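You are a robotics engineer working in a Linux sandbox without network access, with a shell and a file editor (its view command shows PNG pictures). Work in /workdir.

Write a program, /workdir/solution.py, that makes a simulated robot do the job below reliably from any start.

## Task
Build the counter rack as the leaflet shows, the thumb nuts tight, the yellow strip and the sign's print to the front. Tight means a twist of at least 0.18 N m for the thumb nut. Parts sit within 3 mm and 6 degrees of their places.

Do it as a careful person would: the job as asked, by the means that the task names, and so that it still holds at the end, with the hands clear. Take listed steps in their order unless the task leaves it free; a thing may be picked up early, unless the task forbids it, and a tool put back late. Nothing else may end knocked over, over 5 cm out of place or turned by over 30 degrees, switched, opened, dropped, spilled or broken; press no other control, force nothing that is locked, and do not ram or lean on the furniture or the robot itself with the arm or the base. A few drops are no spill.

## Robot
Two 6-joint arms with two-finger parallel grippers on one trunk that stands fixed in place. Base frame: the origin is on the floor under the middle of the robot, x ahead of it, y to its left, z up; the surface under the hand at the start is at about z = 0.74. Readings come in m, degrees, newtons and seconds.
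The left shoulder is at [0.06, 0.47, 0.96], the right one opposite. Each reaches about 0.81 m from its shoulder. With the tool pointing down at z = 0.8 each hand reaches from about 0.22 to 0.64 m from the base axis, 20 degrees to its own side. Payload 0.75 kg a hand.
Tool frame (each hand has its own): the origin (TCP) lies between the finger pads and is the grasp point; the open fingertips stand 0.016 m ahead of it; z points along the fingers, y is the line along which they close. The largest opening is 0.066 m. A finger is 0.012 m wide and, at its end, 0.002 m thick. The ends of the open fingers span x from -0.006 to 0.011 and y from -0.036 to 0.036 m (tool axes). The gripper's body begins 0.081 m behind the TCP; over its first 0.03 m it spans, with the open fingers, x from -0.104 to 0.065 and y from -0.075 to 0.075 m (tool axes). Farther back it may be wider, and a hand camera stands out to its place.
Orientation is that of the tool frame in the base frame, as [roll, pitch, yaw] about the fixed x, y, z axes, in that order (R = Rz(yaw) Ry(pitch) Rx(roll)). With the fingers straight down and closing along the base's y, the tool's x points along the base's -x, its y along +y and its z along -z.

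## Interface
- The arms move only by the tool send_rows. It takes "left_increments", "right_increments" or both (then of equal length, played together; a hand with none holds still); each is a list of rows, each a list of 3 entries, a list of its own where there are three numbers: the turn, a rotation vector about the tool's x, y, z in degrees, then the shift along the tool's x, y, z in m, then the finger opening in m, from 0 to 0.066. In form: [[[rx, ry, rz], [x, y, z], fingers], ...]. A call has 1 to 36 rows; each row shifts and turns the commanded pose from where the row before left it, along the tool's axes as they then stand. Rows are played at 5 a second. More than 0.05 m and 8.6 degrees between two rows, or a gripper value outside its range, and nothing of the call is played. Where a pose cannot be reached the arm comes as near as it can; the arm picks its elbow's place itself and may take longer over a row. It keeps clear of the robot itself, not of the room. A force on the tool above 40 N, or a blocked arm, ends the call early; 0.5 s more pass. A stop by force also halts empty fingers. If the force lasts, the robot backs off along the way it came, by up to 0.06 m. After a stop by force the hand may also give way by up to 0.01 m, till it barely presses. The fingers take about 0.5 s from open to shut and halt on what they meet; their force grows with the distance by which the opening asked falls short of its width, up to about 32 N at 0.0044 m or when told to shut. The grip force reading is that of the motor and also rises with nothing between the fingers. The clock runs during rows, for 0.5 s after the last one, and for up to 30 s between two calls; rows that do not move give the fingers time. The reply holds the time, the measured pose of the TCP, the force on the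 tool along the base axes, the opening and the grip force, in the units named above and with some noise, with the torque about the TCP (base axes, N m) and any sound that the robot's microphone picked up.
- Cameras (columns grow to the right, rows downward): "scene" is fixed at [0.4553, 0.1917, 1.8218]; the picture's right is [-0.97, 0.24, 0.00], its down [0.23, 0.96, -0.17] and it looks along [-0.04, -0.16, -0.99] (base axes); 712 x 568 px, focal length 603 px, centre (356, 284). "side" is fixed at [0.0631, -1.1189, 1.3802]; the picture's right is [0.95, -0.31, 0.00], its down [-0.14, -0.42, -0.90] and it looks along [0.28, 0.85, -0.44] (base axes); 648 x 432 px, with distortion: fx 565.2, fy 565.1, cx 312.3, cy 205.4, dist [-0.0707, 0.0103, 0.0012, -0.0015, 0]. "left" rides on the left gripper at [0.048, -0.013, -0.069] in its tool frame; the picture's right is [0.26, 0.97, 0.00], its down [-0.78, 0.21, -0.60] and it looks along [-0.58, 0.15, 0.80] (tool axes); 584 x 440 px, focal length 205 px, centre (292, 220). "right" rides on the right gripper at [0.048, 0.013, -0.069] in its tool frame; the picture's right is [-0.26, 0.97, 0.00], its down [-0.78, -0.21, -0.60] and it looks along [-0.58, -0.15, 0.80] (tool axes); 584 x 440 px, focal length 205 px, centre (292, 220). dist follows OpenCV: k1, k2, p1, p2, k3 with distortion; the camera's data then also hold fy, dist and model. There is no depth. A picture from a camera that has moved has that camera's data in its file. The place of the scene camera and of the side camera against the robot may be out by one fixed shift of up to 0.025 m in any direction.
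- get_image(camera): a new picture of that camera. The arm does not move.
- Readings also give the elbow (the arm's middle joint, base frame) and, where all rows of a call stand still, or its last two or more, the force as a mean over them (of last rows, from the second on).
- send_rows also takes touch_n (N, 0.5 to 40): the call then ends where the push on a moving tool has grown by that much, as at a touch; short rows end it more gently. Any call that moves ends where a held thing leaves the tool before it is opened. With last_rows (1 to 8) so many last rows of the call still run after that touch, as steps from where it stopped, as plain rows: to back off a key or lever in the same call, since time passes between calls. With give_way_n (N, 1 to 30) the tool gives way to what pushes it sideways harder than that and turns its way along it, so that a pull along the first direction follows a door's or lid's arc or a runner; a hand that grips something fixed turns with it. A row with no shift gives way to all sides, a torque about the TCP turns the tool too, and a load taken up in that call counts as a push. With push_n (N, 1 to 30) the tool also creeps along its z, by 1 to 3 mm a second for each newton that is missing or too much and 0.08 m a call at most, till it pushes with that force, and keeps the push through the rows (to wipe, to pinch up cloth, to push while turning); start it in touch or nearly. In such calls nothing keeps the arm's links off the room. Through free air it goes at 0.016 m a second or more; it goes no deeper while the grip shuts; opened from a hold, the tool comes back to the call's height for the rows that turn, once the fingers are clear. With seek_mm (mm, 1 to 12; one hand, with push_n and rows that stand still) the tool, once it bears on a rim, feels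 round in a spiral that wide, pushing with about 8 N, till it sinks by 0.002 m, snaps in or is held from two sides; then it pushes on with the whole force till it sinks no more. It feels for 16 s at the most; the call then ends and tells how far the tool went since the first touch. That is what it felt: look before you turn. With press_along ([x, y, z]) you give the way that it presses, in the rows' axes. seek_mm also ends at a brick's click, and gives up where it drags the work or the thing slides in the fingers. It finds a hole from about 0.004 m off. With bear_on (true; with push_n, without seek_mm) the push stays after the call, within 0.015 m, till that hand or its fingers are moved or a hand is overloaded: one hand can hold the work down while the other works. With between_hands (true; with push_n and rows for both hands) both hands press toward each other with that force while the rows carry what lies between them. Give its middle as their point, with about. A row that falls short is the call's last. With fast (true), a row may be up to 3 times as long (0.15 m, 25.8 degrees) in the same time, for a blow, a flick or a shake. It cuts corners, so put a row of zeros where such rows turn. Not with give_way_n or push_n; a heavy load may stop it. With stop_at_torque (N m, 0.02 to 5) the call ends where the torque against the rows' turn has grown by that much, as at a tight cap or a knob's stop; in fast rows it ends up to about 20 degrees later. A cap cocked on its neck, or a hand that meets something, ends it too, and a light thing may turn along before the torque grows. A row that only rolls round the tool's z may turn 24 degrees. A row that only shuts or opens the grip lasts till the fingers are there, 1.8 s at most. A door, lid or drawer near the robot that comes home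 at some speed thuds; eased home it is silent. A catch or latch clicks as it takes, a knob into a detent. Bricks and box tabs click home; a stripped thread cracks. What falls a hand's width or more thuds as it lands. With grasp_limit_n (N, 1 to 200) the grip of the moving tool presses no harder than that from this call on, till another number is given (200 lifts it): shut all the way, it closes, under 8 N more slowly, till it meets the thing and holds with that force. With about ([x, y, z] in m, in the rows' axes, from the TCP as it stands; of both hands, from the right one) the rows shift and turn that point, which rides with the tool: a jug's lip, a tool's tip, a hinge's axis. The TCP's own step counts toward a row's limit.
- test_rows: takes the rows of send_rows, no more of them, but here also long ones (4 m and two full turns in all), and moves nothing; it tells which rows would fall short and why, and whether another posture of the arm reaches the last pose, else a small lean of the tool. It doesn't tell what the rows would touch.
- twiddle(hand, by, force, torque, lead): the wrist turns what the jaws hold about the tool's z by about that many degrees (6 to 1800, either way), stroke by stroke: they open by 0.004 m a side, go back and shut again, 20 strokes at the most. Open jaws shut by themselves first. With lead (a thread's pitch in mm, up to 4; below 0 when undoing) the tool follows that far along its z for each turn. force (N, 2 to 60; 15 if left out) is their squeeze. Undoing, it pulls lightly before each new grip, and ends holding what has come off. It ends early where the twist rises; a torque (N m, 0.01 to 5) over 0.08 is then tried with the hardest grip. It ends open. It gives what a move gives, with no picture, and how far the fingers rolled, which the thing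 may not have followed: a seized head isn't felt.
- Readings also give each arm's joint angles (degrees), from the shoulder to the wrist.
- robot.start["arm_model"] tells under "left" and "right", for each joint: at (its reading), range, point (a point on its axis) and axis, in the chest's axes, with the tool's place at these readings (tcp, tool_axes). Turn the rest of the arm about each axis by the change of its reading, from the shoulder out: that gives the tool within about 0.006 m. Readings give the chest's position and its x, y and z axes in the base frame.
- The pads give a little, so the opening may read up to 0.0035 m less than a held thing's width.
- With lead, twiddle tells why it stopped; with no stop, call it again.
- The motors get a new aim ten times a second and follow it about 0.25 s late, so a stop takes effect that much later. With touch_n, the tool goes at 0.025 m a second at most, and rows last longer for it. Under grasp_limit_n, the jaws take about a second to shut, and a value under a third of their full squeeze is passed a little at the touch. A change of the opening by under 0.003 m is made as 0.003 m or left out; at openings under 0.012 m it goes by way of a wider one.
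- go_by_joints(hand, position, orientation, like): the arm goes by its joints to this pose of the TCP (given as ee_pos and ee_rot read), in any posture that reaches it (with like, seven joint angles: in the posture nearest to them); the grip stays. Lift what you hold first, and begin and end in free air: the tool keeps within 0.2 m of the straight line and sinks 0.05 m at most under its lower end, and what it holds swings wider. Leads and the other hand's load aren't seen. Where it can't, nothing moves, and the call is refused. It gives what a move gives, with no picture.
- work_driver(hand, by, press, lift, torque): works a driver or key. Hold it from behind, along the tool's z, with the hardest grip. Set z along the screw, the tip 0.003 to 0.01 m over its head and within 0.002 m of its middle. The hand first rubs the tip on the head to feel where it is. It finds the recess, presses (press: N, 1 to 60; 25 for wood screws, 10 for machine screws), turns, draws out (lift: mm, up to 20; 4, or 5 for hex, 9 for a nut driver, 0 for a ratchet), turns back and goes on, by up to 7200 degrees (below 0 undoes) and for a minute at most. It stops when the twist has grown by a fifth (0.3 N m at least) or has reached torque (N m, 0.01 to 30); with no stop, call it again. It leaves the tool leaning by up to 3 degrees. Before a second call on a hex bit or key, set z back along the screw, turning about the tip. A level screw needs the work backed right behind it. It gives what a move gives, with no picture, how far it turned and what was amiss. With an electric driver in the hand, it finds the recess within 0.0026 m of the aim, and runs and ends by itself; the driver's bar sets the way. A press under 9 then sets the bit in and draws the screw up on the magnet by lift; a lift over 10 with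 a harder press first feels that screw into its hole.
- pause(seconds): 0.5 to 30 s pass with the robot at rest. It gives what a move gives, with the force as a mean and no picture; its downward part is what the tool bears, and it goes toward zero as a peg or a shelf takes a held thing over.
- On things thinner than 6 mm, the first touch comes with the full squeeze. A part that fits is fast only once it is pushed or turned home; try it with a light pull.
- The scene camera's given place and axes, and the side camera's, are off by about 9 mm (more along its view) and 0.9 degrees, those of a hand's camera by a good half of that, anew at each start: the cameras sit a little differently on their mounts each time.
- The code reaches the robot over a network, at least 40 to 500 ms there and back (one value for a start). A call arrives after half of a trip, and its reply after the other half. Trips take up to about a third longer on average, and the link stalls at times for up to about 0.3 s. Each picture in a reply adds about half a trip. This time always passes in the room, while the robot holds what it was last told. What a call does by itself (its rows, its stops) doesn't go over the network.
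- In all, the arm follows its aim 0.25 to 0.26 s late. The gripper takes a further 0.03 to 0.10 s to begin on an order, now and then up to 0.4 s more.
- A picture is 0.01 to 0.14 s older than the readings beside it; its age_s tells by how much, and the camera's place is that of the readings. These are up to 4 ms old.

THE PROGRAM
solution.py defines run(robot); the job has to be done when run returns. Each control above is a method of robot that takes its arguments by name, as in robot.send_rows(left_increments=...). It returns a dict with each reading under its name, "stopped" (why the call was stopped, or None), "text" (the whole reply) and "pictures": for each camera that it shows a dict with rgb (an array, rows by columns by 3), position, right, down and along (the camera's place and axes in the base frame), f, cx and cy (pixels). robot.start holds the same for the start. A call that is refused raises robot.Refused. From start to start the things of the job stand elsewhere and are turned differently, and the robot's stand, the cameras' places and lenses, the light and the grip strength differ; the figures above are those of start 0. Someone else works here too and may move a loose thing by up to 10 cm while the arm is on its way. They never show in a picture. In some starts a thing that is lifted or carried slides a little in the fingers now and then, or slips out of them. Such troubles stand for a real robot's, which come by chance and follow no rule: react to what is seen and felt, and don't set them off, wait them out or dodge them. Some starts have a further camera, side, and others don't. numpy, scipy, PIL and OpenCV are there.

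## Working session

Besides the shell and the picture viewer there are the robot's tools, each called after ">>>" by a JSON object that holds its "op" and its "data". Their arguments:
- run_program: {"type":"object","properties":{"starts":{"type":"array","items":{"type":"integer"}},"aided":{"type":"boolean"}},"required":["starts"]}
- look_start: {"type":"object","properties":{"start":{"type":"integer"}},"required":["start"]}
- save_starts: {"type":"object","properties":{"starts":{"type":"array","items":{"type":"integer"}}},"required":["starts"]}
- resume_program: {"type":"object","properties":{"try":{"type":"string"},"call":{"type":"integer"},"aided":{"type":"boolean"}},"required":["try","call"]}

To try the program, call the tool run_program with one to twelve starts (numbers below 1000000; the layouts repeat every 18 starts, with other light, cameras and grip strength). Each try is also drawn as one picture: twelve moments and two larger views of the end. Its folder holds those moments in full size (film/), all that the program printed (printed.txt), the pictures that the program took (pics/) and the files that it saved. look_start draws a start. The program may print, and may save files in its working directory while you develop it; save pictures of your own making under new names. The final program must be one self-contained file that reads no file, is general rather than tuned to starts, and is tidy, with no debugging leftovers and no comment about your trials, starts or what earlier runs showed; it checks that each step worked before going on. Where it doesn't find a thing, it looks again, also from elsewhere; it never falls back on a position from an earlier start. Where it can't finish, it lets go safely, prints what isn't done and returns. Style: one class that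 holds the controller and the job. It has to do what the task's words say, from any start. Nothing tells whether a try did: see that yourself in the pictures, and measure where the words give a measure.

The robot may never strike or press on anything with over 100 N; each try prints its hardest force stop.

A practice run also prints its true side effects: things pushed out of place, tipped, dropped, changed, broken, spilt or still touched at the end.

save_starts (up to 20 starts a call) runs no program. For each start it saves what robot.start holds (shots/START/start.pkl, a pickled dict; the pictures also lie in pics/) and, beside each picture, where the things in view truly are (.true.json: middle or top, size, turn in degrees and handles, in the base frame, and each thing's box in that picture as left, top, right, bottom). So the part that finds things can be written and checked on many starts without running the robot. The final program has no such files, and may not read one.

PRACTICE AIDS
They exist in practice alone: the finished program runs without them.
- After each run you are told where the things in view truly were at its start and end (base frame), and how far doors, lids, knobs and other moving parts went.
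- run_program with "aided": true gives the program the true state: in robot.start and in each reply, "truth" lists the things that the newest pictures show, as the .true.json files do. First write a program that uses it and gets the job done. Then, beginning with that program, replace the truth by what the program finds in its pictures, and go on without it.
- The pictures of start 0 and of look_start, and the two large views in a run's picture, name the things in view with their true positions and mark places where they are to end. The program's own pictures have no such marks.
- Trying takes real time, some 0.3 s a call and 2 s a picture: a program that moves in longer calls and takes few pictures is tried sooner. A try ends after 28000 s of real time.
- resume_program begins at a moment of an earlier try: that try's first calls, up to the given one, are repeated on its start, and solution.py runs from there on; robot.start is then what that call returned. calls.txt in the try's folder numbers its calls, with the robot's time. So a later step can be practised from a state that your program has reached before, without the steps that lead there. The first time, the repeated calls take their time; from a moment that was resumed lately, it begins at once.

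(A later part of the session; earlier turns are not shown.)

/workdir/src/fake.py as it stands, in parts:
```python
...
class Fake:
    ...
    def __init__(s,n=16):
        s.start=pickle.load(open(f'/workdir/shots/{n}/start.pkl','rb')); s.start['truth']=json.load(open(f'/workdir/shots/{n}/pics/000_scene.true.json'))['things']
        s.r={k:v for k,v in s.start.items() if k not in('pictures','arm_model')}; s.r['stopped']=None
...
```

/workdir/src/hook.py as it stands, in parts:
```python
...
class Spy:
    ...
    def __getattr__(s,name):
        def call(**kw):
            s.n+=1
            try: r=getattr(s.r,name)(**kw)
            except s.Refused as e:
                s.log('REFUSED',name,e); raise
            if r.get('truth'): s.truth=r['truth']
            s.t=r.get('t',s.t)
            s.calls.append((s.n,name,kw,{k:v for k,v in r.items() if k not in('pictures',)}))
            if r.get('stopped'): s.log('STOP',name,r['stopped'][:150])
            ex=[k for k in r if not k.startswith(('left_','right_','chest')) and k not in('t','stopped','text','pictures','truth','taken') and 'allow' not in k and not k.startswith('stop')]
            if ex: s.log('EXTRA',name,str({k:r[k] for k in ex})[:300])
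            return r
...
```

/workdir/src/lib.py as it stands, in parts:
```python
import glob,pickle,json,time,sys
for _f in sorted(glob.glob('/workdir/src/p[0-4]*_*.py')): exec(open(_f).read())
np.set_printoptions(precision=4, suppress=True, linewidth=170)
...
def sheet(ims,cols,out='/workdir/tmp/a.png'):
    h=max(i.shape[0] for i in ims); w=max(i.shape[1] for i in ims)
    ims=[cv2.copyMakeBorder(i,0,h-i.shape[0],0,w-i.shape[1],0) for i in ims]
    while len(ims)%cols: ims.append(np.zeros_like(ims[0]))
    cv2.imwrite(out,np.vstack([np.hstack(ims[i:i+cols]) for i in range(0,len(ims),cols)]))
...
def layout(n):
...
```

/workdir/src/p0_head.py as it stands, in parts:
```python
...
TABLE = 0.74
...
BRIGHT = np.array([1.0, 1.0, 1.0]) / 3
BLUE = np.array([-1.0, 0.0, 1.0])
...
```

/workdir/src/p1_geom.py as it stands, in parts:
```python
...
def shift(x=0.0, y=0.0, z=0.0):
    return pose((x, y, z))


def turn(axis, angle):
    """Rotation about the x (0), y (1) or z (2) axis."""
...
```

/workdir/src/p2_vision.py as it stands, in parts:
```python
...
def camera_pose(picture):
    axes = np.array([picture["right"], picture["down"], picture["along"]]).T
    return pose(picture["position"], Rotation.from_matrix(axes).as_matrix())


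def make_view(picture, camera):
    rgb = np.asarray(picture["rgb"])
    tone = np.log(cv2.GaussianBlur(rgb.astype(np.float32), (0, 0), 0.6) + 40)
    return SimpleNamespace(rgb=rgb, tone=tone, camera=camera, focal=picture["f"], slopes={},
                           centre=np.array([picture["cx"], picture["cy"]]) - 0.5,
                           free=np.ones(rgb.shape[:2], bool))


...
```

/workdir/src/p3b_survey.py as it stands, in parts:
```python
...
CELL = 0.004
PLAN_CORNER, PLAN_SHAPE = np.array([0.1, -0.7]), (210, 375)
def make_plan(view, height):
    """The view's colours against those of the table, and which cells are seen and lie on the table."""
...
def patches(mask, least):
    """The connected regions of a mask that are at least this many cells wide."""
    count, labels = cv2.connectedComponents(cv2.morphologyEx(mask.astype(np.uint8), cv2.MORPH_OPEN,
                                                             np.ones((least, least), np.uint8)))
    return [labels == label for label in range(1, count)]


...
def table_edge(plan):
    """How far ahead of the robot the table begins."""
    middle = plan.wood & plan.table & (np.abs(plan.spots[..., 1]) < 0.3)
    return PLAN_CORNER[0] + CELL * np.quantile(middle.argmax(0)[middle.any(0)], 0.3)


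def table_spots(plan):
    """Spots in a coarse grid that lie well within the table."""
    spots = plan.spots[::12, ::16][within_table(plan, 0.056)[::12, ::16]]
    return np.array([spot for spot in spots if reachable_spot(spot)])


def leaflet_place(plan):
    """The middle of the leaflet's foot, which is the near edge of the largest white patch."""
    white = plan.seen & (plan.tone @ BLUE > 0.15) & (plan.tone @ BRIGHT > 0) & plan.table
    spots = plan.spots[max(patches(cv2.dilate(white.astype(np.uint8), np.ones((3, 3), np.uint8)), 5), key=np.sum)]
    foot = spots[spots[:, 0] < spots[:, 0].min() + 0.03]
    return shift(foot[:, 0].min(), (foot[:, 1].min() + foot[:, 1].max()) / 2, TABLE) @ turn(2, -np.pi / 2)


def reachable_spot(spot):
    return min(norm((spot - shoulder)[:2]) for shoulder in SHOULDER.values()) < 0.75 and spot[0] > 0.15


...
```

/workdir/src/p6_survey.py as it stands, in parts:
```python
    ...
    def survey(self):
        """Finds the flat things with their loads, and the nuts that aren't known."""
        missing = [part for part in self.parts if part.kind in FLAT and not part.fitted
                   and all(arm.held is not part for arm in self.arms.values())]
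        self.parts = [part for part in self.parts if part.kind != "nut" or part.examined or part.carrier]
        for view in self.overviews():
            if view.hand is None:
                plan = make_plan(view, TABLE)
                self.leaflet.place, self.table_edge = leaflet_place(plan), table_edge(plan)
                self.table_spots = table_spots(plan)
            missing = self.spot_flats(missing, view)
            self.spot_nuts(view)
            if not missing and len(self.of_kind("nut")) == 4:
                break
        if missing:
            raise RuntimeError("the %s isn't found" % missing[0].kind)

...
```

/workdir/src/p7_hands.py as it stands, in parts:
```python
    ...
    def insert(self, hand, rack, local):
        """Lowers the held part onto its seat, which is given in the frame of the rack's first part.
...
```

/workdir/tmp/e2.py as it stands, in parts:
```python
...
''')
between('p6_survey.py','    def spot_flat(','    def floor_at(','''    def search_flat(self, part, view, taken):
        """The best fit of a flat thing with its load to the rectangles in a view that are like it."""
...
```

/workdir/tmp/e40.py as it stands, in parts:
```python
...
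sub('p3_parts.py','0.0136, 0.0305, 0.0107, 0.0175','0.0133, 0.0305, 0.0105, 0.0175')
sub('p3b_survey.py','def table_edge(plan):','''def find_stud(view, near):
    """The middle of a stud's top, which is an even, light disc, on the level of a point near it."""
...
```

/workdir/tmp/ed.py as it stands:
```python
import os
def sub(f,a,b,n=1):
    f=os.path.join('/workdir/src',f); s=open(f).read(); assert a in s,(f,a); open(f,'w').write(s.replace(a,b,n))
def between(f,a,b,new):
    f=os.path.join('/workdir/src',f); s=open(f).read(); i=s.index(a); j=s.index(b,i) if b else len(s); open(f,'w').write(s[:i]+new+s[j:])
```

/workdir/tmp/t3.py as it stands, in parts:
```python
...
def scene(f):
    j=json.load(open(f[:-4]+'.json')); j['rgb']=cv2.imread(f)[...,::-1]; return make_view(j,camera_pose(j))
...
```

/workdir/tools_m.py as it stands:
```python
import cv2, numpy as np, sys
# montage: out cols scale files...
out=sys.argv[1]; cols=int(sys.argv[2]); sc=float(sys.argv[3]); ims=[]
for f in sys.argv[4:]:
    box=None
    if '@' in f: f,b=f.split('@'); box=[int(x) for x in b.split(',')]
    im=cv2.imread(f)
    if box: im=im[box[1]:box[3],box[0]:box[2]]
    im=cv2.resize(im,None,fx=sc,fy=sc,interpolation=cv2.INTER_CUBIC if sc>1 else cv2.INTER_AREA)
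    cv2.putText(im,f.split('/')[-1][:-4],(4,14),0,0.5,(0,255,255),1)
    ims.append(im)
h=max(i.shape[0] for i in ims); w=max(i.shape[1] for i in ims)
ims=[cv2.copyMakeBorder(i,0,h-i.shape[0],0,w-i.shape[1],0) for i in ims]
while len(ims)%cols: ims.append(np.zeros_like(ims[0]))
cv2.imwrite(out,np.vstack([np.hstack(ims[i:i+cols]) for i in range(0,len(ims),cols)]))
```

```bash
cd /workdir/tmp; cat t9.py; cat > t30.py <<'EOF'
import sys; sys.path.insert(0,'/workdir/src')
from lib import *
ims=[]
for n in map(int,sys.argv[1:]):
    st=pickle.load(open(f'/workdir/shots/{n}/start.pkl','rb')); p=st['pictures']['scene']; v=make_view(p,camera_pose(p)); plan=make_plan(v,TABLE)
    im=np.clip(np.exp(plan.tone)*[150,150,150],0,255)[...,::-1]*plan.seen[...,None]; im=im.astype(np.uint8)
    im[cv2.morphologyEx(plan.table.astype(np.uint8),cv2.MORPH_GRADIENT,np.ones((2,2)))>0]=(0,255,0)
    L=leaflet_place(plan); c=((L[:2,3]-PLAN_CORNER)/CELL).astype(int); cv2.circle(im,(int(c[1]),int(c[0])),4,(0,0,255),-1)
    cv2.putText(im,str(n),(3,15),0,.5,(0,255,255)); ims.append(im)
sheet(ims,4)
EOF
python3 t30.py $(seq 100 123)
```

```text
import sys; sys.path.insert(0,'/workdir/src')
from lib import *
ims=[]
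for run in ('024_start14','024_start4','024_start2'):
  V=load_views(run); last=-99
  for v in V:
    if v.n>25:
        B=v.parts[0][1]; e=apply(inverse(B),v.camera[:3,3])
        for c in grid((-.125,.125),(-.08,.08),[0.007]):
            u=project(v,apply(B,c)); d=e-c
            if (d[:2]*np.sign(c[:2])).max()>0.6*d[2] and norm(d)<.25 and in_sight(v,u[None])[0] and 45<u[1] and 62<u[0]<520 and v.n>last+12 and len(ims)<6:
                f=locate([v],base_outline,B,spread(B,v.camera,5,1))
                if f.share<.5: continue
                last=v.n; print(run,v.n,d,f.share)
                ims.append(draw(v,[(lambda e:rectangle((0,0,0),.125,.08,ANY,.012),f.place)],5,(u[0]-55,u[1]-40,u[0]+55,u[1]+40),.6))
sheet(ims,3)
```

View /workdir/tmp/a.png

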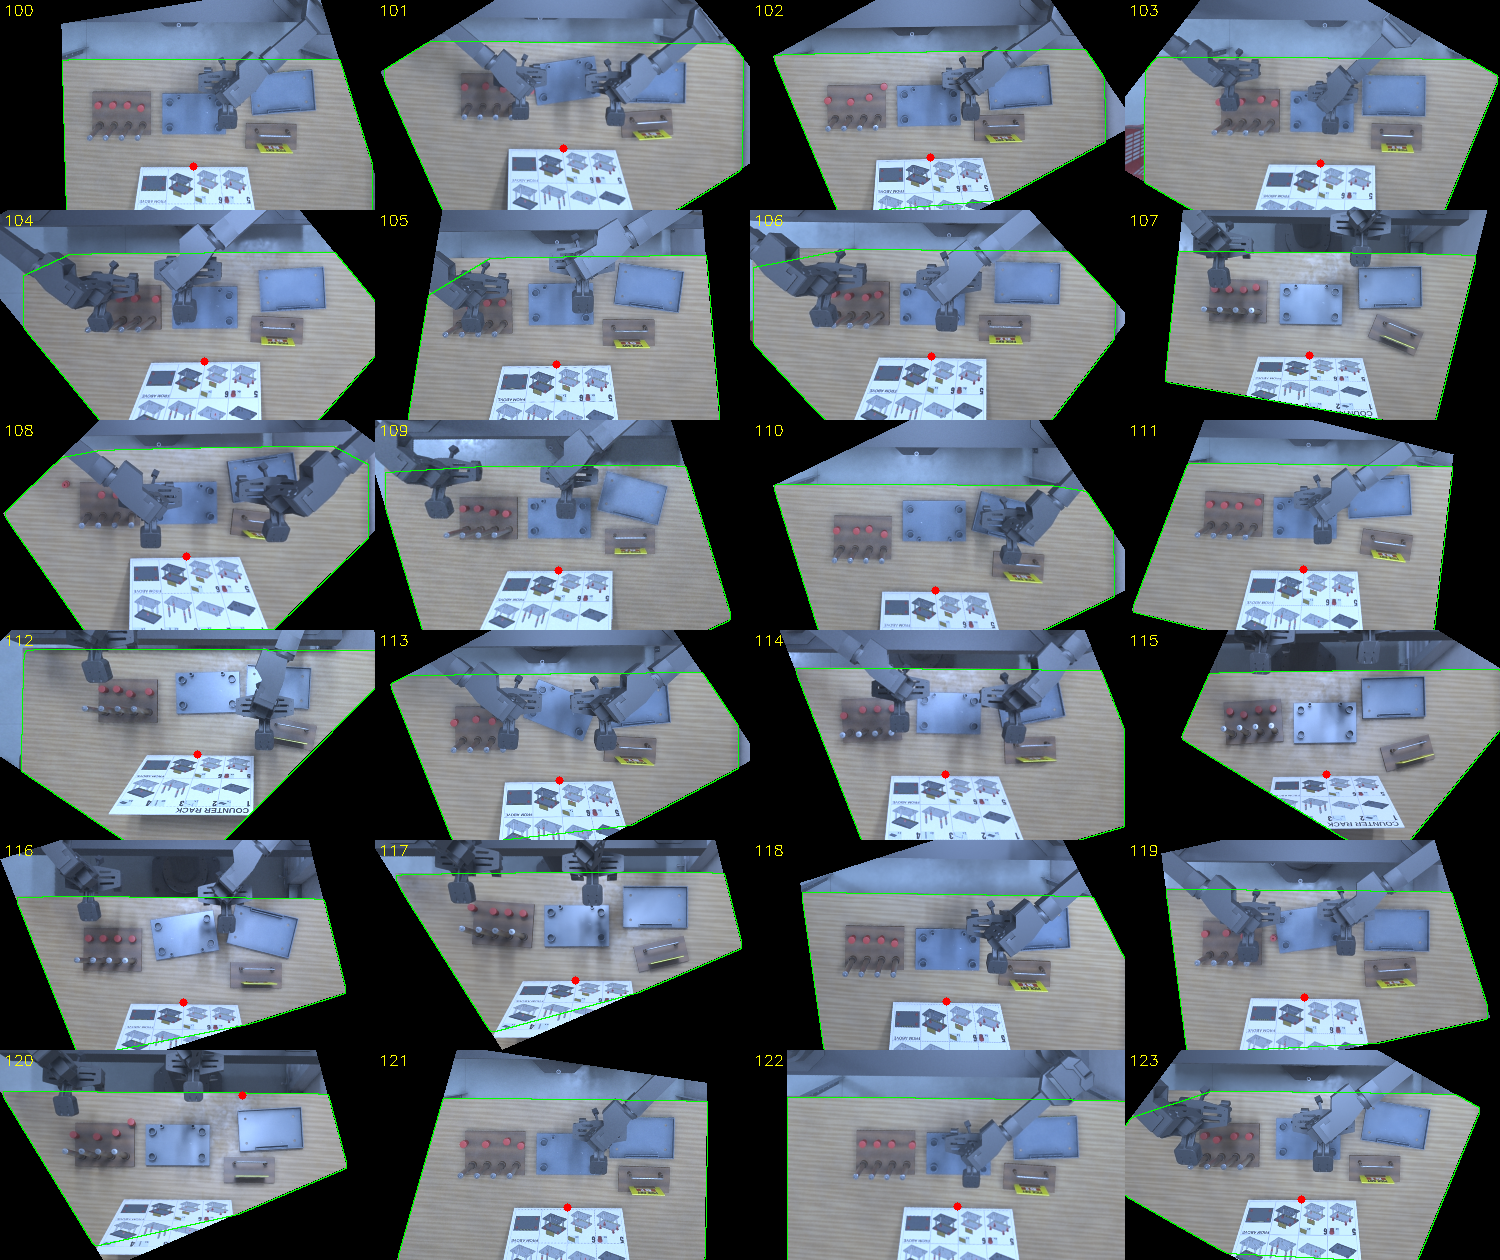

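```bash
cd /workdir/tmp; cat > e52.py <<'EOF'
from ed import *
between('p3b_survey.py','def leaflet_place(','def reachable_spot','''def leaflet_place(plan, edge):
    """The middle of the leaflet's foot, which is the near side of the largest white patch at the back of the table."""
    white = plan.seen & (plan.tone @ BLUE > 0.15) & (plan.tone @ BRIGHT > 0) & (np.abs(plan.spots[..., 1]) < 0.45)
    white = cv2.dilate((white & (plan.spots[..., 0] > edge + 0.35)).astype(np.uint8), np.ones((3, 3), np.uint8))
    spots = plan.spots[max(patches(white, 5), key=np.sum, default=white > 0)]
    if len(spots) * CELL ** 2 < 0.004:
        raise RuntimeError("the leaflet isn't found")
    foot = spots[spots[:, 0] < np.quantile(spots[:, 0], 0.02) + 0.03]
    return shift(foot[:, 0].min(), (foot[:, 1].min() + foot[:, 1].max()) / 2, TABLE) @ turn(2, -np.pi / 2)


''')
sub('p6_survey.py','''                self.leaflet.place, self.table_edge = leaflet_place(plan), table_edge(plan)
                self.table_spots = table_spots(plan)
''','''                self.table_edge, self.table_spots = table_edge(plan), table_spots(plan)
                self.leaflet.place = leaflet_place(plan, self.table_edge)
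''')
EOF
python3 e52.py; cat > t31.py <<'EOF'
import sys; sys.path.insert(0,'/workdir/src')
from lib import *
out=[]
S=[(int(d),pickle.load(open(f'/workdir/shots/{d}/start.pkl','rb'))['pictures']['scene']) for d in os.listdir('/workdir/shots') if d.isdigit()]
for d in glob.glob('/workdir/runs/029*'):
    f=sorted(glob.glob(d+'/pics/*scene.png'))[1]; j=json.load(open(f[:-4]+'.json')); j['rgb']=cv2.imread(f)[...,::-1]; S.append((int(d.split('start')[1]),j))
for n,p in sorted(S,key=lambda s:s[0]):
    v=make_view(p,camera_pose(p)); plan=make_plan(v,TABLE); e=table_edge(plan); P,edge=layout(n%18); L=leaflet_place(plan,e)
    white = plan.seen & (plan.tone @ BLUE > 0.15) & (plan.tone @ BRIGHT > 0) & (np.abs(plan.spots[..., 1]) < 0.45)&(plan.spots[..., 0] > e + 0.35)
    out.append((n,round((e-edge)*1e3),*((L-P[-1].place)[:2,3]*1e3).round().astype(int).tolist(),round(white.sum()*CELL**2*1e3)))
o=np.array(out); print(o.min(0),o.max(0),o.mean(0),o.std(0)); print([r for r in out if abs(r[1])>18 or abs(r[2])>20 or abs(r[3])>25 or r[4]<20])
EOF
python3 t31.py; cd ../runs; for n in 20 29 35; do echo == $n; sed -n '/===== the guard/,$p' 029_start$n/log.txt | grep -v SURVEY | head -42 | cut -c1-190; done
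```

```text
[  0 -36 -28 -76  44] [77777   104    52    57   134] [882.8611   0.8889   2.2963   0.3333  83.037 ] [7450.5641   19.5757   15.3353   20.5395   15.8365]
[(0, -10, -10, -26, 114), (2, 6, 10, 29, 68), (4, -36, -28, 16, 74), (7, 104, 32, -30, 82), (11, 0, -8, 26, 92), (13, 22, 26, -8, 59), (16, 20, 20, 4, 82), (17, 0, 16, 54, 89), (20, -10, -6, 57, 72), (20, -10, -6, 57, 72), (22, -8, -8, -34, 113), (23, 8, 4, 26, 91), (23, 4, 4, 26, 91), (25, -16, -24, -2, 101), (35, 28, 28, 6, 83), (38, -14, -6, -27, 73), (102, 28, 28, -10, 76), (106, -20, -16, -8, 97), (110, 30, 30, 19, 55), (114, 26, 26, 2, 109), (115, -16, -24, 24, 72), (119, 20, 28, -12, 82), (120, -12, -8, -28, 71), (121, -34, -22, -12, 79), (122, 12, 24, 2, 82), (123, -12, -4, -28, 92), (126, -2, -2, -28, 72), (127, -4, 8, -54, 89), (128, -18, -22, 27, 82), (129, 24, 20, 3, 85), (130, -4, -16, -76, 134), (140, 20, 24, 8, 83), (143, -20, -8, 32, 97), (145, 24, 36, -8, 79), (148, -12, -4, 26, 75), (149, -24, -24, -4, 101), (151, 40, 52, 24, 73), (154, -10, -6, 30, 72), (155, 100, 32, 0, 81), (157, -26, -26, -4, 81), (1001, -4, -8, 26, 94), (1003, 26, 38, 8, 53)]
== 20
[137] ===== the guard t 348.3 cpu 56
[139]   fit left signboard+ 170 0.64 strain 1.7 [ 2.   8.1  0.4 -0.3 -0.   0.3] sd [0.1 0.2 0.2]
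[139]   fit left signboard+ 85 0.44 strain 1.4 [-1.9 -8.2  0.5 -0.1  0.1  0.2] sd [0.3 0.2 0.2]
[139] PICK guard left cost 0.1 lean 0 0 [-12.  56.  46.  -0.  78.  82.] [-59.  49.  59.  -0.  72.  30.] to [ 0.3414 -0.0006  0.7566]
[141]   fit left guard 59 0.57 strain 1.8 [ 1.6 -5.6 -0.6 -0.   0.   1.2] sd [0.4 0.3 1.5]
[142] settle left True 0 [-0.5  0.7 -1.7] -> [-0.5  0.7 -1.7] [ 0.3  0.2 -0.1]
[144] FAULT the fingers don't hold the guard ['fit_guard', 'mount', 'pick', 'pick', 'check_grip']
[152]   fit left signboard+ 151 0.55 strain 2.0 [ 1.2  8.6  0.6 -0.  -0.5 -0. ] sd [0.1 0.2 0.2]
[152]   fit left signboard+ 94 0.41 strain 1.4 [-1.6 -8.7  0.4 -0.   0.1  0.2] sd [0.3 0.2 0.2]
[152] PICK guard left cost 0.1 lean 0 0 [-12.  54.  50.  -0.  76.  81.] [-59.  48.  60.   0.  71.  30.] to [0.339  0.0014 0.756 ]
[154]   fit left guard 70 0.67 strain 0.8 [-2.6  0.3 -0.4 -0.   0.   0.1] sd [0.4 0.2 0.8]
[157] settle left True 2 [ 1.1 -1.2 -0.7] -> [ 0.5  0.8 -1.1] [-0.2  0.1  0.1]
[159] FAULT the fingers don't hold the guard ['fit_guard', 'mount', 'pick', 'pick', 'check_grip']
[167]   fit left signboard+ 162 0.62 strain 1.6 [ 1.2  8.9  0.3 -0.1  0.1  0.5] sd [0.1 0.2 0.2]
[167]   fit left signboard+ 81 0.42 strain 1.5 [-1.  -9.   0.3  0.   0.1  0.5] sd [0.2 0.2 0.2]
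[167] PICK guard left cost 0.1 lean 0 0 [-12.  55.  49.   0.  76.  80.] [-59.  48.  60.   0.  71.  30.] to [0.339  0.0014 0.756 ]
[169]   fit left guard 63 0.61 strain 0.5 [-1.3  0.1  0.  -0.   0.  -0.4] sd [0.4 0.2 0.8]
[170] settle left True 0 [-0.8  0.3 -1.2] -> [-0.8  0.3 -1.2] [ 0.3 -0.   0.2]
[172] FAULT the fingers don't hold the guard ['fit_guard', 'mount', 'pick', 'pick', 'check_grip']
[180]   fit left signboard+ 156 0.59 strain 1.5 [2.5 8.6 0.4 0.  0.2 0.2] sd [0.1 0.2 0.2]
[180]   fit left signboard+ 79 0.43 strain 1.4 [-2.2 -8.6  0.3 -0.   0.1  0. ] sd [0.3 0.2 0.2]
[180] PICK guard left cost 0.1 lean 0 0 [-12.  55.  50.   0.  76.  80.] [-59.  48.  60.   0.  71.  30.] to [0.3391 0.0014 0.756 ]
[182]   fit left guard 57 0.55 strain 0.4 [-0.5 -0.1 -0.4 -0.   0.  -0.1] sd [0.4 0.2 0.8]
[183] settle left True 0 [ 0.1 -0.4 -0.7] -> [ 0.1 -0.4 -0.7] [ 0.2 -0.  -0.1]
[185] FAULT the fingers don't hold the guard ['fit_guard', 'mount', 'pick', 'pick', 'check_grip']
[192] EXTRA send_rows {'heard': 'thud, thud'}
[193]   fit left signboard+ 145 0.55 strain 1.7 [ 2.7  8.1  0.3 -0.1  0.3  0.4] sd [0.1 0.2 0.2]
[193]   fit left signboard+ 94 0.42 strain 1.4 [-2.4 -8.1  0.2 -0.  -0.   0.2] sd [0.2 0.2 0.2]
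[193] PICK guard left cost 0.1 lean 0 0 [-12.  55.  50.   0.  76.  80.] [-59.  48.  60.   0.  71.  30.] to [0.3391 0.0014 0.756 ]
[195]   fit left guard 23 0.22 strain 0.2 [ 0.2  0.5 -0.  -0.   0.   0.2] sd [0.5 0.4 0.8]
[195] FAULT the guard isn't where it was ['fit_guard', 'mount', 'pick', 'pick', 'reach_for']
[195] CHECKPOINT theguard
[195] ===== clearing the hands t 467.0 cpu 72
[196] CHECKPOINT clearingthehands
== 29
[125] ===== the guard t 312.9 cpu 66
[127]   fit left signboard+ 148 0.58 strain 1.7 [-1.  -4.7 -3.2 -0.4  0.1 -0. ] sd [0.1 0.2 0.2]
[127]   fit left signboard+ 78 0.39 strain 1.6 [ 0.9  4.7 -3.1  0.3 -0.1 -0. ] sd [0.2 0.2 0.2]
[127] PICK guard left cost 0.1 lean 0 0 [-12.  42.  75.  -0.  64.  74.] [-60.  44.  69.   0.  67.  30.] to [0.323  0.0167 0.7557]
[129]   fit left guard 68 0.71 strain 1.4 [-3.6 -0.5 -1.4 -0.  -0.   0.4] sd [0.5 0.2 0.8]
[131] settle left True 1 [-0.6  0.8  0.3] -> [ 0.1  0.6 -1. ] [-0.1  0.1  0.2]
[135]   fit left guard 50 0.74 strain 2.6 [ 5.4 -2.9  2.2 -3.5 -2.   0.2] sd [0.2 0.6 1.2]
[135]   held [-5.   0.9 -3.   3.4 -2.2 -0.2] open 0.005 [([0.57, 0.359, 0.82], -85.0, 0, [0.791, 0.849])]
[137]   fit right base 265 0.74 strain 0.7 [-0.5  1.5 -0.8  0.4  0.3  0.4] sd [0.2 0.5 0.3]
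[137] WATCHER True [-0.2266 -0.0233  0.2141] 48
[139]   fit left guard 47 0.7 strain 2.3 [ 2.  -1.8  0.  -2.  -1.1  1.7] sd [0.2 0.6 0.9]
[139]   fit left base 129 0.94 strain 0.8 [0.1 1.5 0.4 0.2 0.1 0.3] sd [0.1 0.2 0.4]
[140]   fit right base 254 0.8 strain 0.9 [-0.3  0.  -0.3 -0.1  0.   0.2] sd [0.2 0.4 0.3]
[140]   fit right guard 51 0.38 strain 3.0 [-2.  -0.3 -1.7  0.2  0.1 -0.1] sd [0.3 0.7 0.4]
[140]   fit right guard 49 0.36 strain 1.4 [-2.7 -2.4 -1.2 -0.  -0.  -0.2] sd [0.3 1.1 0.5]
[143] settle left True 2 [ 0.1 -1.3  3. ] -> [-0.4  0.2 -0.8] [ 0.3 -0.  -0.4]
[144]   fit left guard 37 0.55 strain 1.7 [ 1.9 -2.4 -0.1 -2.3 -0.4  0.7] sd [0.3 0.7 0.9]
[144]   fit left base 115 0.94 strain 0.8 [ 0.  -0.1 -0.1  0.2 -0.  -0.1] sd [0.2 0.2 0.3]
[145]   fit right base 196 0.72 strain 0.9 [-0.  -0.4 -0.1 -0.2 -0.  -0.1] sd [0.2 0.5 0.3]
[145]   fit right guard 58 0.53 strain 2.0 [-0.1  0.8 -0.4 -0.3 -1.   0.4] sd [0.3 0.7 0.5]
[145]   fit right guard 65 0.59 strain 1.4 [-0.6  1.4 -2.  -0.1 -0.2  0. ] sd [0.2 0.9 0.5]
[145] miss guard [ 1.5 -1.5 25.  -2.8 -1.1  0.8] TRUE (array([ -1.2, -66. ,  65. ]), 'tilt', 6, 'yaw', -3, [0.775, 0.835])
[149] settle left True 3 [-2.6 -2.3 -2.2] -> [-0.2  0.4  0.7] [-0.2  0.1 -0.1]
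[150]   fit left guard 40 0.57 strain 0.5 [ 0.3 -0.  -0.1 -0.1 -0.1 -0.4] sd [0.4 0.8 0.9]
[150]   fit left base 123 0.93 strain 0.4 [-0.2  0.2 -0.3 -0.1 -0.   0.1] sd [0.2 0.2 0.4]
[151]   fit right base 204 0.75 strain 0.6 [ 0.3  0.5  0.1 -0.   0.   0.1] sd [0.2 0.5 0.3]
[151]   fit right guard 48 0.45 strain 1.3 [-0.8  0.2 -0.5  0.6  0.4 -0.1] sd [0.3 0.7 0.6]
[151]   fit right guard 61 0.58 strain 1.9 [-2.   2.6 -2.2  0.3  0.5 -0.3] sd [0.2 0.8 0.6]
[151] miss guard [-2.   2.5 24.5  0.2  0.2 -0.9] TRUE (array([ -2.2, -66. ,  67. ]), 'tilt', 9, 'yaw', -3, [0.776, 0.837])
[153] settle left True 1 [-2.  -0.2  0.4] -> [ 0.1  0.4 -0.7] [0.2 0.2 0.2]
[154]   fit left guard 38 0.47 strain 0.8 [ 0.6 -0.9 -0.1 -0.7 -0.2  0.3] sd [0.5 1.  0.9]
[154]   fit left guard 35 0.44 strain 0.4 [0.1 0.1 0.5 0.5 0.6 0.8] sd [0.6 1.1 2.7]
[154]   fit left base 120 0.92 strain 0.8 [-0.6  1.1 -0.1 -0.  -0.  -0.1] sd [0.2 0.2 0.4]
[155]   fit right base 191 0.7 strain 0.5 [ 0.1 -0.5  0.  -0.1  0.   0. ] sd [0.2 0.5 0.3]
[155]   fit right guard 63 0.6 strain 2.5 [-1.4  2.6  0.1  1.6  0.8  0.1] sd [0.2 0.7 0.5]
[155]   fit right guard 58 0.55 strain 1.6 [-0.3  0.3 -1.1 -0.9 -1.   0. ] sd [0.3 1.  0.6]
[155] miss guard [-0.6  1.  25.4  0.8  0.8  0.7] TRUE (array([ -1.2, -68. ,  67. ]), 'tilt', 8, 'yaw', -2, [0.777, 0.837])
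[158] settle left True 2 [ 1.2  0.5 -1.2] -> [ 0.3 -0.2  0. ] [-0.  -0.1 -0.1]
[159]   fit left guard 41 0.51 strain 1.8 [ 0.9 -2.  -0.5 -1.7 -0.6  0.9] sd [0.2 0.7 0.9]
[159]   fit left guard 36 0.47 strain 0.5 [ 0.8  1.7  1.5  1.8 -0.3  1.1] sd [0.3 0.9 2.8]
[159]   fit left base 119 0.95 strain 0.5 [-0.6  0.6  0.   0.  -0.  -0. ] sd [0.2 0.2 0.4]
[160]   fit right base 191 0.71 strain 0.8 [-0.3  0.4  0.3 -0.1 -0.   0.2] sd [0.2 0.5 0.3]
== 35
[86] ===== the guard t 251.8 cpu 35
[88]   fit left signboard+ 158 0.61 strain 1.5 [-0.5  4.8 -1.4 -0.3 -0.3 -0.3] sd [0.1 0.2 0.3]
[88]   fit left signboard+ 76 0.38 strain 1.3 [ 0.3 -4.9 -1.7  0.3 -0.1 -0.1] sd [0.2 0.2 0.3]
[88] PICK guard left cost 0.2 lean 0 0 [-10.  46.  67.  -0.  68. 101.] [-59.  48.  62.  -0.  71.  31.] to [0.3363 0.0026 0.757 ]
[90]   fit left guard 46 0.52 strain 1.2 [-2.8 -1.6 -0.2  0.1 -0.   1.3] sd [0.7 0.2 1.5]
[93] settle left True 2 [ 0.1  1.2 -1.4] -> [ 0.6 -0.1  2.2] [-0.3 -0.1 -0.1]
[97]   fit left guard 57 0.86 strain 2.1 [ 5.3 -3.8  0.5 -3.8 -0.5 -0.6] sd [0.3 0.6 1.2]
[97]   held [-4.8  0.4  1.7  4.  -0.3  0.6] open 0.0052 [([0.584, 0.38, 0.823], -110.0, 0, [0.794, 0.852])]
[99]   fit right base 325 0.91 strain 0.7 [-3.3 -0.5 -1.7  0.3 -0.1  0.5] sd [0.1 0.4 0.2]
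[99] WATCHER True [-0.2098 -0.0832  0.1389] 56
[101]   fit left guard 46 0.68 strain 0.8 [-0.3  1.1  0.1  0.8  0.1  0.5] sd [0.4 0.6 0.9]
[101]   fit left base 126 0.91 strain 1.9 [-2.6  1.2  0.1  0.6  0.3  0.4] sd [0.2 0.2 0.4]
[102]   fit right base 322 0.91 strain 0.6 [-0.2  0.3 -0.1 -0.1  0.1  0. ] sd [0.1 0.4 0.2]
[102]   fit right guard 72 0.55 strain 2.9 [-2.2  0.6 -0.1  0.4 -0.2 -0. ] sd [0.3 0.7 0.4]
[102]   fit right guard 85 0.65 strain 1.5 [-3.4  2.4  0.2  0.3  0.5  0.3] sd [0.3 0.8 0.3]
[109] settle left False 6 [ 0.8  0.  -0.3] -> [ 1.  -1.1 -0.2] [-0.1  0.  -0.1]
[110]   fit left guard 61 0.77 strain 1.9 [ 0.2 -2.9 -0.5 -2.3 -0.6 -0.1] sd [0.2 0.4 0.9]
[110]   fit left base 105 0.9 strain 0.9 [-1.3  0.5 -0.   0.1 -0.1 -0. ] sd [0.1 0.2 0.3]
[111]   fit right base 304 0.91 strain 0.6 [ 0.1  0.3 -0.   0.1  0.   0.1] sd [0.1 0.4 0.2]
[111]   fit right guard 91 0.69 strain 2.3 [-1.4  0.  -0.4 -0.1 -0.6 -0.3] sd [0.3 0.6 0.2]
[111]   fit right guard 92 0.7 strain 1.0 [-2.1  1.1  0.  -0.1  0.3 -0.2] sd [0.2 0.7 0.3]
[111] miss guard [ 1.2 -2.1 24.9 -2.5 -1.1 -0.4] TRUE (array([  1., -67.,  71.]), 'tilt', 3, 'yaw', 0, [0.781, 0.84])
[117] settle left True 5 [ 1.9 -0.7 -1. ] -> [-0.2  0.6 -1.9] [0.2 0.2 0.1]
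[118]   fit left guard 61 0.73 strain 1.5 [ 0.3 -2.6  0.  -2.6  0.6  0.2] sd [0.3 0.5 0.9]
[118]   fit left base 115 0.91 strain 0.5 [-0.3  0.3  0.3 -0.1 -0.   0.1] sd [0.2 0.2 0.3]
[119]   fit right base 295 0.9 strain 0.4 [ 0.1 -0.3  0.1 -0.  -0.1 -0. ] sd [0.1 0.4 0.2]
[119]   fit right guard 78 0.6 strain 1.9 [-1.   0.7 -0.3 -0.1  0.5 -0.3] sd [0.2 0.6 0.3]
[119]   fit right guard 83 0.63 strain 1.0 [-1.1  2.5 -0.3  0.3  0.1  0. ] sd [0.2 0.9 0.3]
[119] miss guard [-1.2 -2.2 23.4 -2.8  1.2 -0.1] TRUE (array([ -0., -66.,  69.]), 'tilt', 6, 'yaw', 0, [0.778, 0.841])
[121] settle left True 1 [0.7 0.8 1.9] -> [-0.   0.   0.2] [0.  0.2 0. ]
[122]   fit left guard 66 0.79 strain 1.4 [ 1.4 -2.4 -0.1 -2.2 -0.5  0.2] sd [0.2 0.4 0.9]
[122]   fit left base 110 0.87 strain 0.4 [-0.3  0.3 -0.1 -0.1 -0.1 -0. ] sd [0.2 0.2 0.3]
[123]   fit right base 303 0.89 strain 0.4 [ 0.   0.1 -0.1 -0.  -0.  -0.1] sd [0.1 0.4 0.2]
[123]   fit right guard 85 0.65 strain 2.6 [-1.1  1.  -0.7 -0.  -0.7 -0.5] sd [0.3 0.6 0.3]
[123]   fit right guard 93 0.71 strain 1.7 [-1.9  3.2 -1.3  0.1 -0.5 -0.1] sd [0.3 0.7 0.3]
[123] miss guard [ 0.5 -1.6 25.3 -2.3 -1.1 -0.2] TRUE (array([ -0., -65.,  72.]), 'tilt', 8, 'yaw', 1, [0.782, 0.842])
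[129] settle left True 5 [-0.4  0.8 -0.2] -> [-1.  -0.3  1.3] [-0.   0.1 -0.1]
[130]   fit left guard 64 0.75 strain 0.9 [ 0.3 -0.9  0.3 -0.5 -0.1  0.2] sd [0.2 0.5 0.9]
[130]   fit left base 119 0.89 strain 0.9 [-0.3  0.4  0.4  0.1 -0.2 -0.1] sd [0.2 0.2 0.3]
[131]   fit right base 292 0.85 strain 0.5 [-0.5 -0.1  0.2 -0.   0.1  0.1] sd [0.1 0.4 0.2]
[131]   fit right guard 75 0.57 strain 1.6 [-0.5  0.7 -0.3  0.  -0.3 -0.5] sd [0.3 0.7 0.2]
[131]   fit right guard 86 0.66 strain 1.2 [-1.3  2.9 -0.8  0.3 -0.1 -0.1] sd [0.3 1.  0.3]
```

```bash
cd /workdir/tmp; cat calls.py; python3 calls.py 029_start20 141 146; python3 calls.py 029_start20 158 160;  python3 calls.py 029_start20 171 173; python3 calls.py 029_start20 184 192; cd ../runs; grep -h "held \[" 029*/log.txt | awk '{for(i=1;i<=NF;i++) if($i=="open") printf "%s ", $(i+1)}'; python3 ../tools_m.py ../tmp/a.png 2 0.8 029_start35/v097_guard.jpg 029_start35/v118_guard.jpg 029_start35/v119_guard.jpg 029_start29/v144_guard.jpg
```

```text
import sys; sys.path.insert(0,'/workdir/src')
from lib import *
run,a,b=sys.argv[1],int(sys.argv[2]),int(sys.argv[3])
for n,name,kw,r in pickle.load(open(f'/workdir/runs/{run}/calls.pkl','rb')):
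    if a<=n<=b and name!='get_image':
        print(n,name[:4],*['%s %d p%s F%s o%.1f'%(h[0].upper(),len(kw.get(h+'_increments',[])),np.round(np.array(r[h+'_ee_pos'])*1e3).astype(int),np.round(r[h+'_wrist_force']).astype(int),r[h+'_opening']*1e3) for h in HANDS if h+'_increments' in kw or kw.get('hand')==h],(r.get('stopped') or '')[:100],*[k[:40]+':'+str(r[k])[:150] for k in r if 'reach' in k or 'sound' in k])
142 send L 7 p[619 355 815] F[2 1 4] o24.1 
143 send L 5 p[618 354 803] F[ 6 -1  3] o24.1 
144 send L 2 p[618 354 803] F[-3  1  6] o2.3 
145 send L 3 p[618 354 803] F[ 5  0 -2] o2.3 
146 send L 2 p[618 354 803] F[-11   2  -2] o14.3 
158 send L 5 p[621 359 805] F[ 6 -1  4] o23.8 
159 send L 2 p[621 359 804] F[14 -2  9] o2.7 
160 send L 3 p[621 359 805] F[ 3  0 -2] o2.5 
171 send L 5 p[620 358 802] F[ 3 -2  3] o24.1 
172 send L 2 p[620 358 802] F[-1 -1  6] o2.1 
173 send L 3 p[620 358 802] F[-11   2  -2] o2.1 
184 send L 5 p[619 358 802] F[5 0 4] o24.3 
185 send L 2 p[619 358 802] F[0 1 6] o2.1 
186 send L 3 p[619 358 802] F[ 9 -2  0] o1.9 
187 send L 2 p[619 358 802] F[ 7 -2 -1] o1.9 
188 send L 7 p[620 357 853] F[-3  0 -7] o1.9 
189 send R 3 p[ 307 -687 1053] F[0 0 0] o44.5 
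190 send L 16 p[ 311  675 1043] F[ 18 -10   4] o1.9 
192 send L 16 p[572 369 873] F[-2  2  4] o65.7 
0.0262 0.0264 0.0051 0.0187 0.0189 0.0189 0.0189 0.004 0.0264 0.0264 0.0264 0.0264 0.0264 0.0264 0.002 0.0264 0.005 0.0191 0.0188 0.0188 0.0188 0.0026 0.0261 0.0261 0.0264 0.0261 0.0261 0.0261 0.002 0.026 0.0195 0.0264 0.005 0.0262 0.0049 0.0188 0.0188 0.019 0.0188 0.0028 0.0262 0.0262 0.0262 0.0263 0.0262 0.0262 0.0018 0.0262 0.0262 0.0048 0.0189 0.0189 0.0189 0.0189 0.0026 0.0262 0.0262 0.0262 0.0262 0.0262 0.0262 0.0019 0.0262 0.0049 0.0189 0.0189 0.0189 0.0189 0.0027 0.0262 0.0262 0.0262 0.0262 0.0262 0.0262 0.0019 0.0264 0.0052 
```

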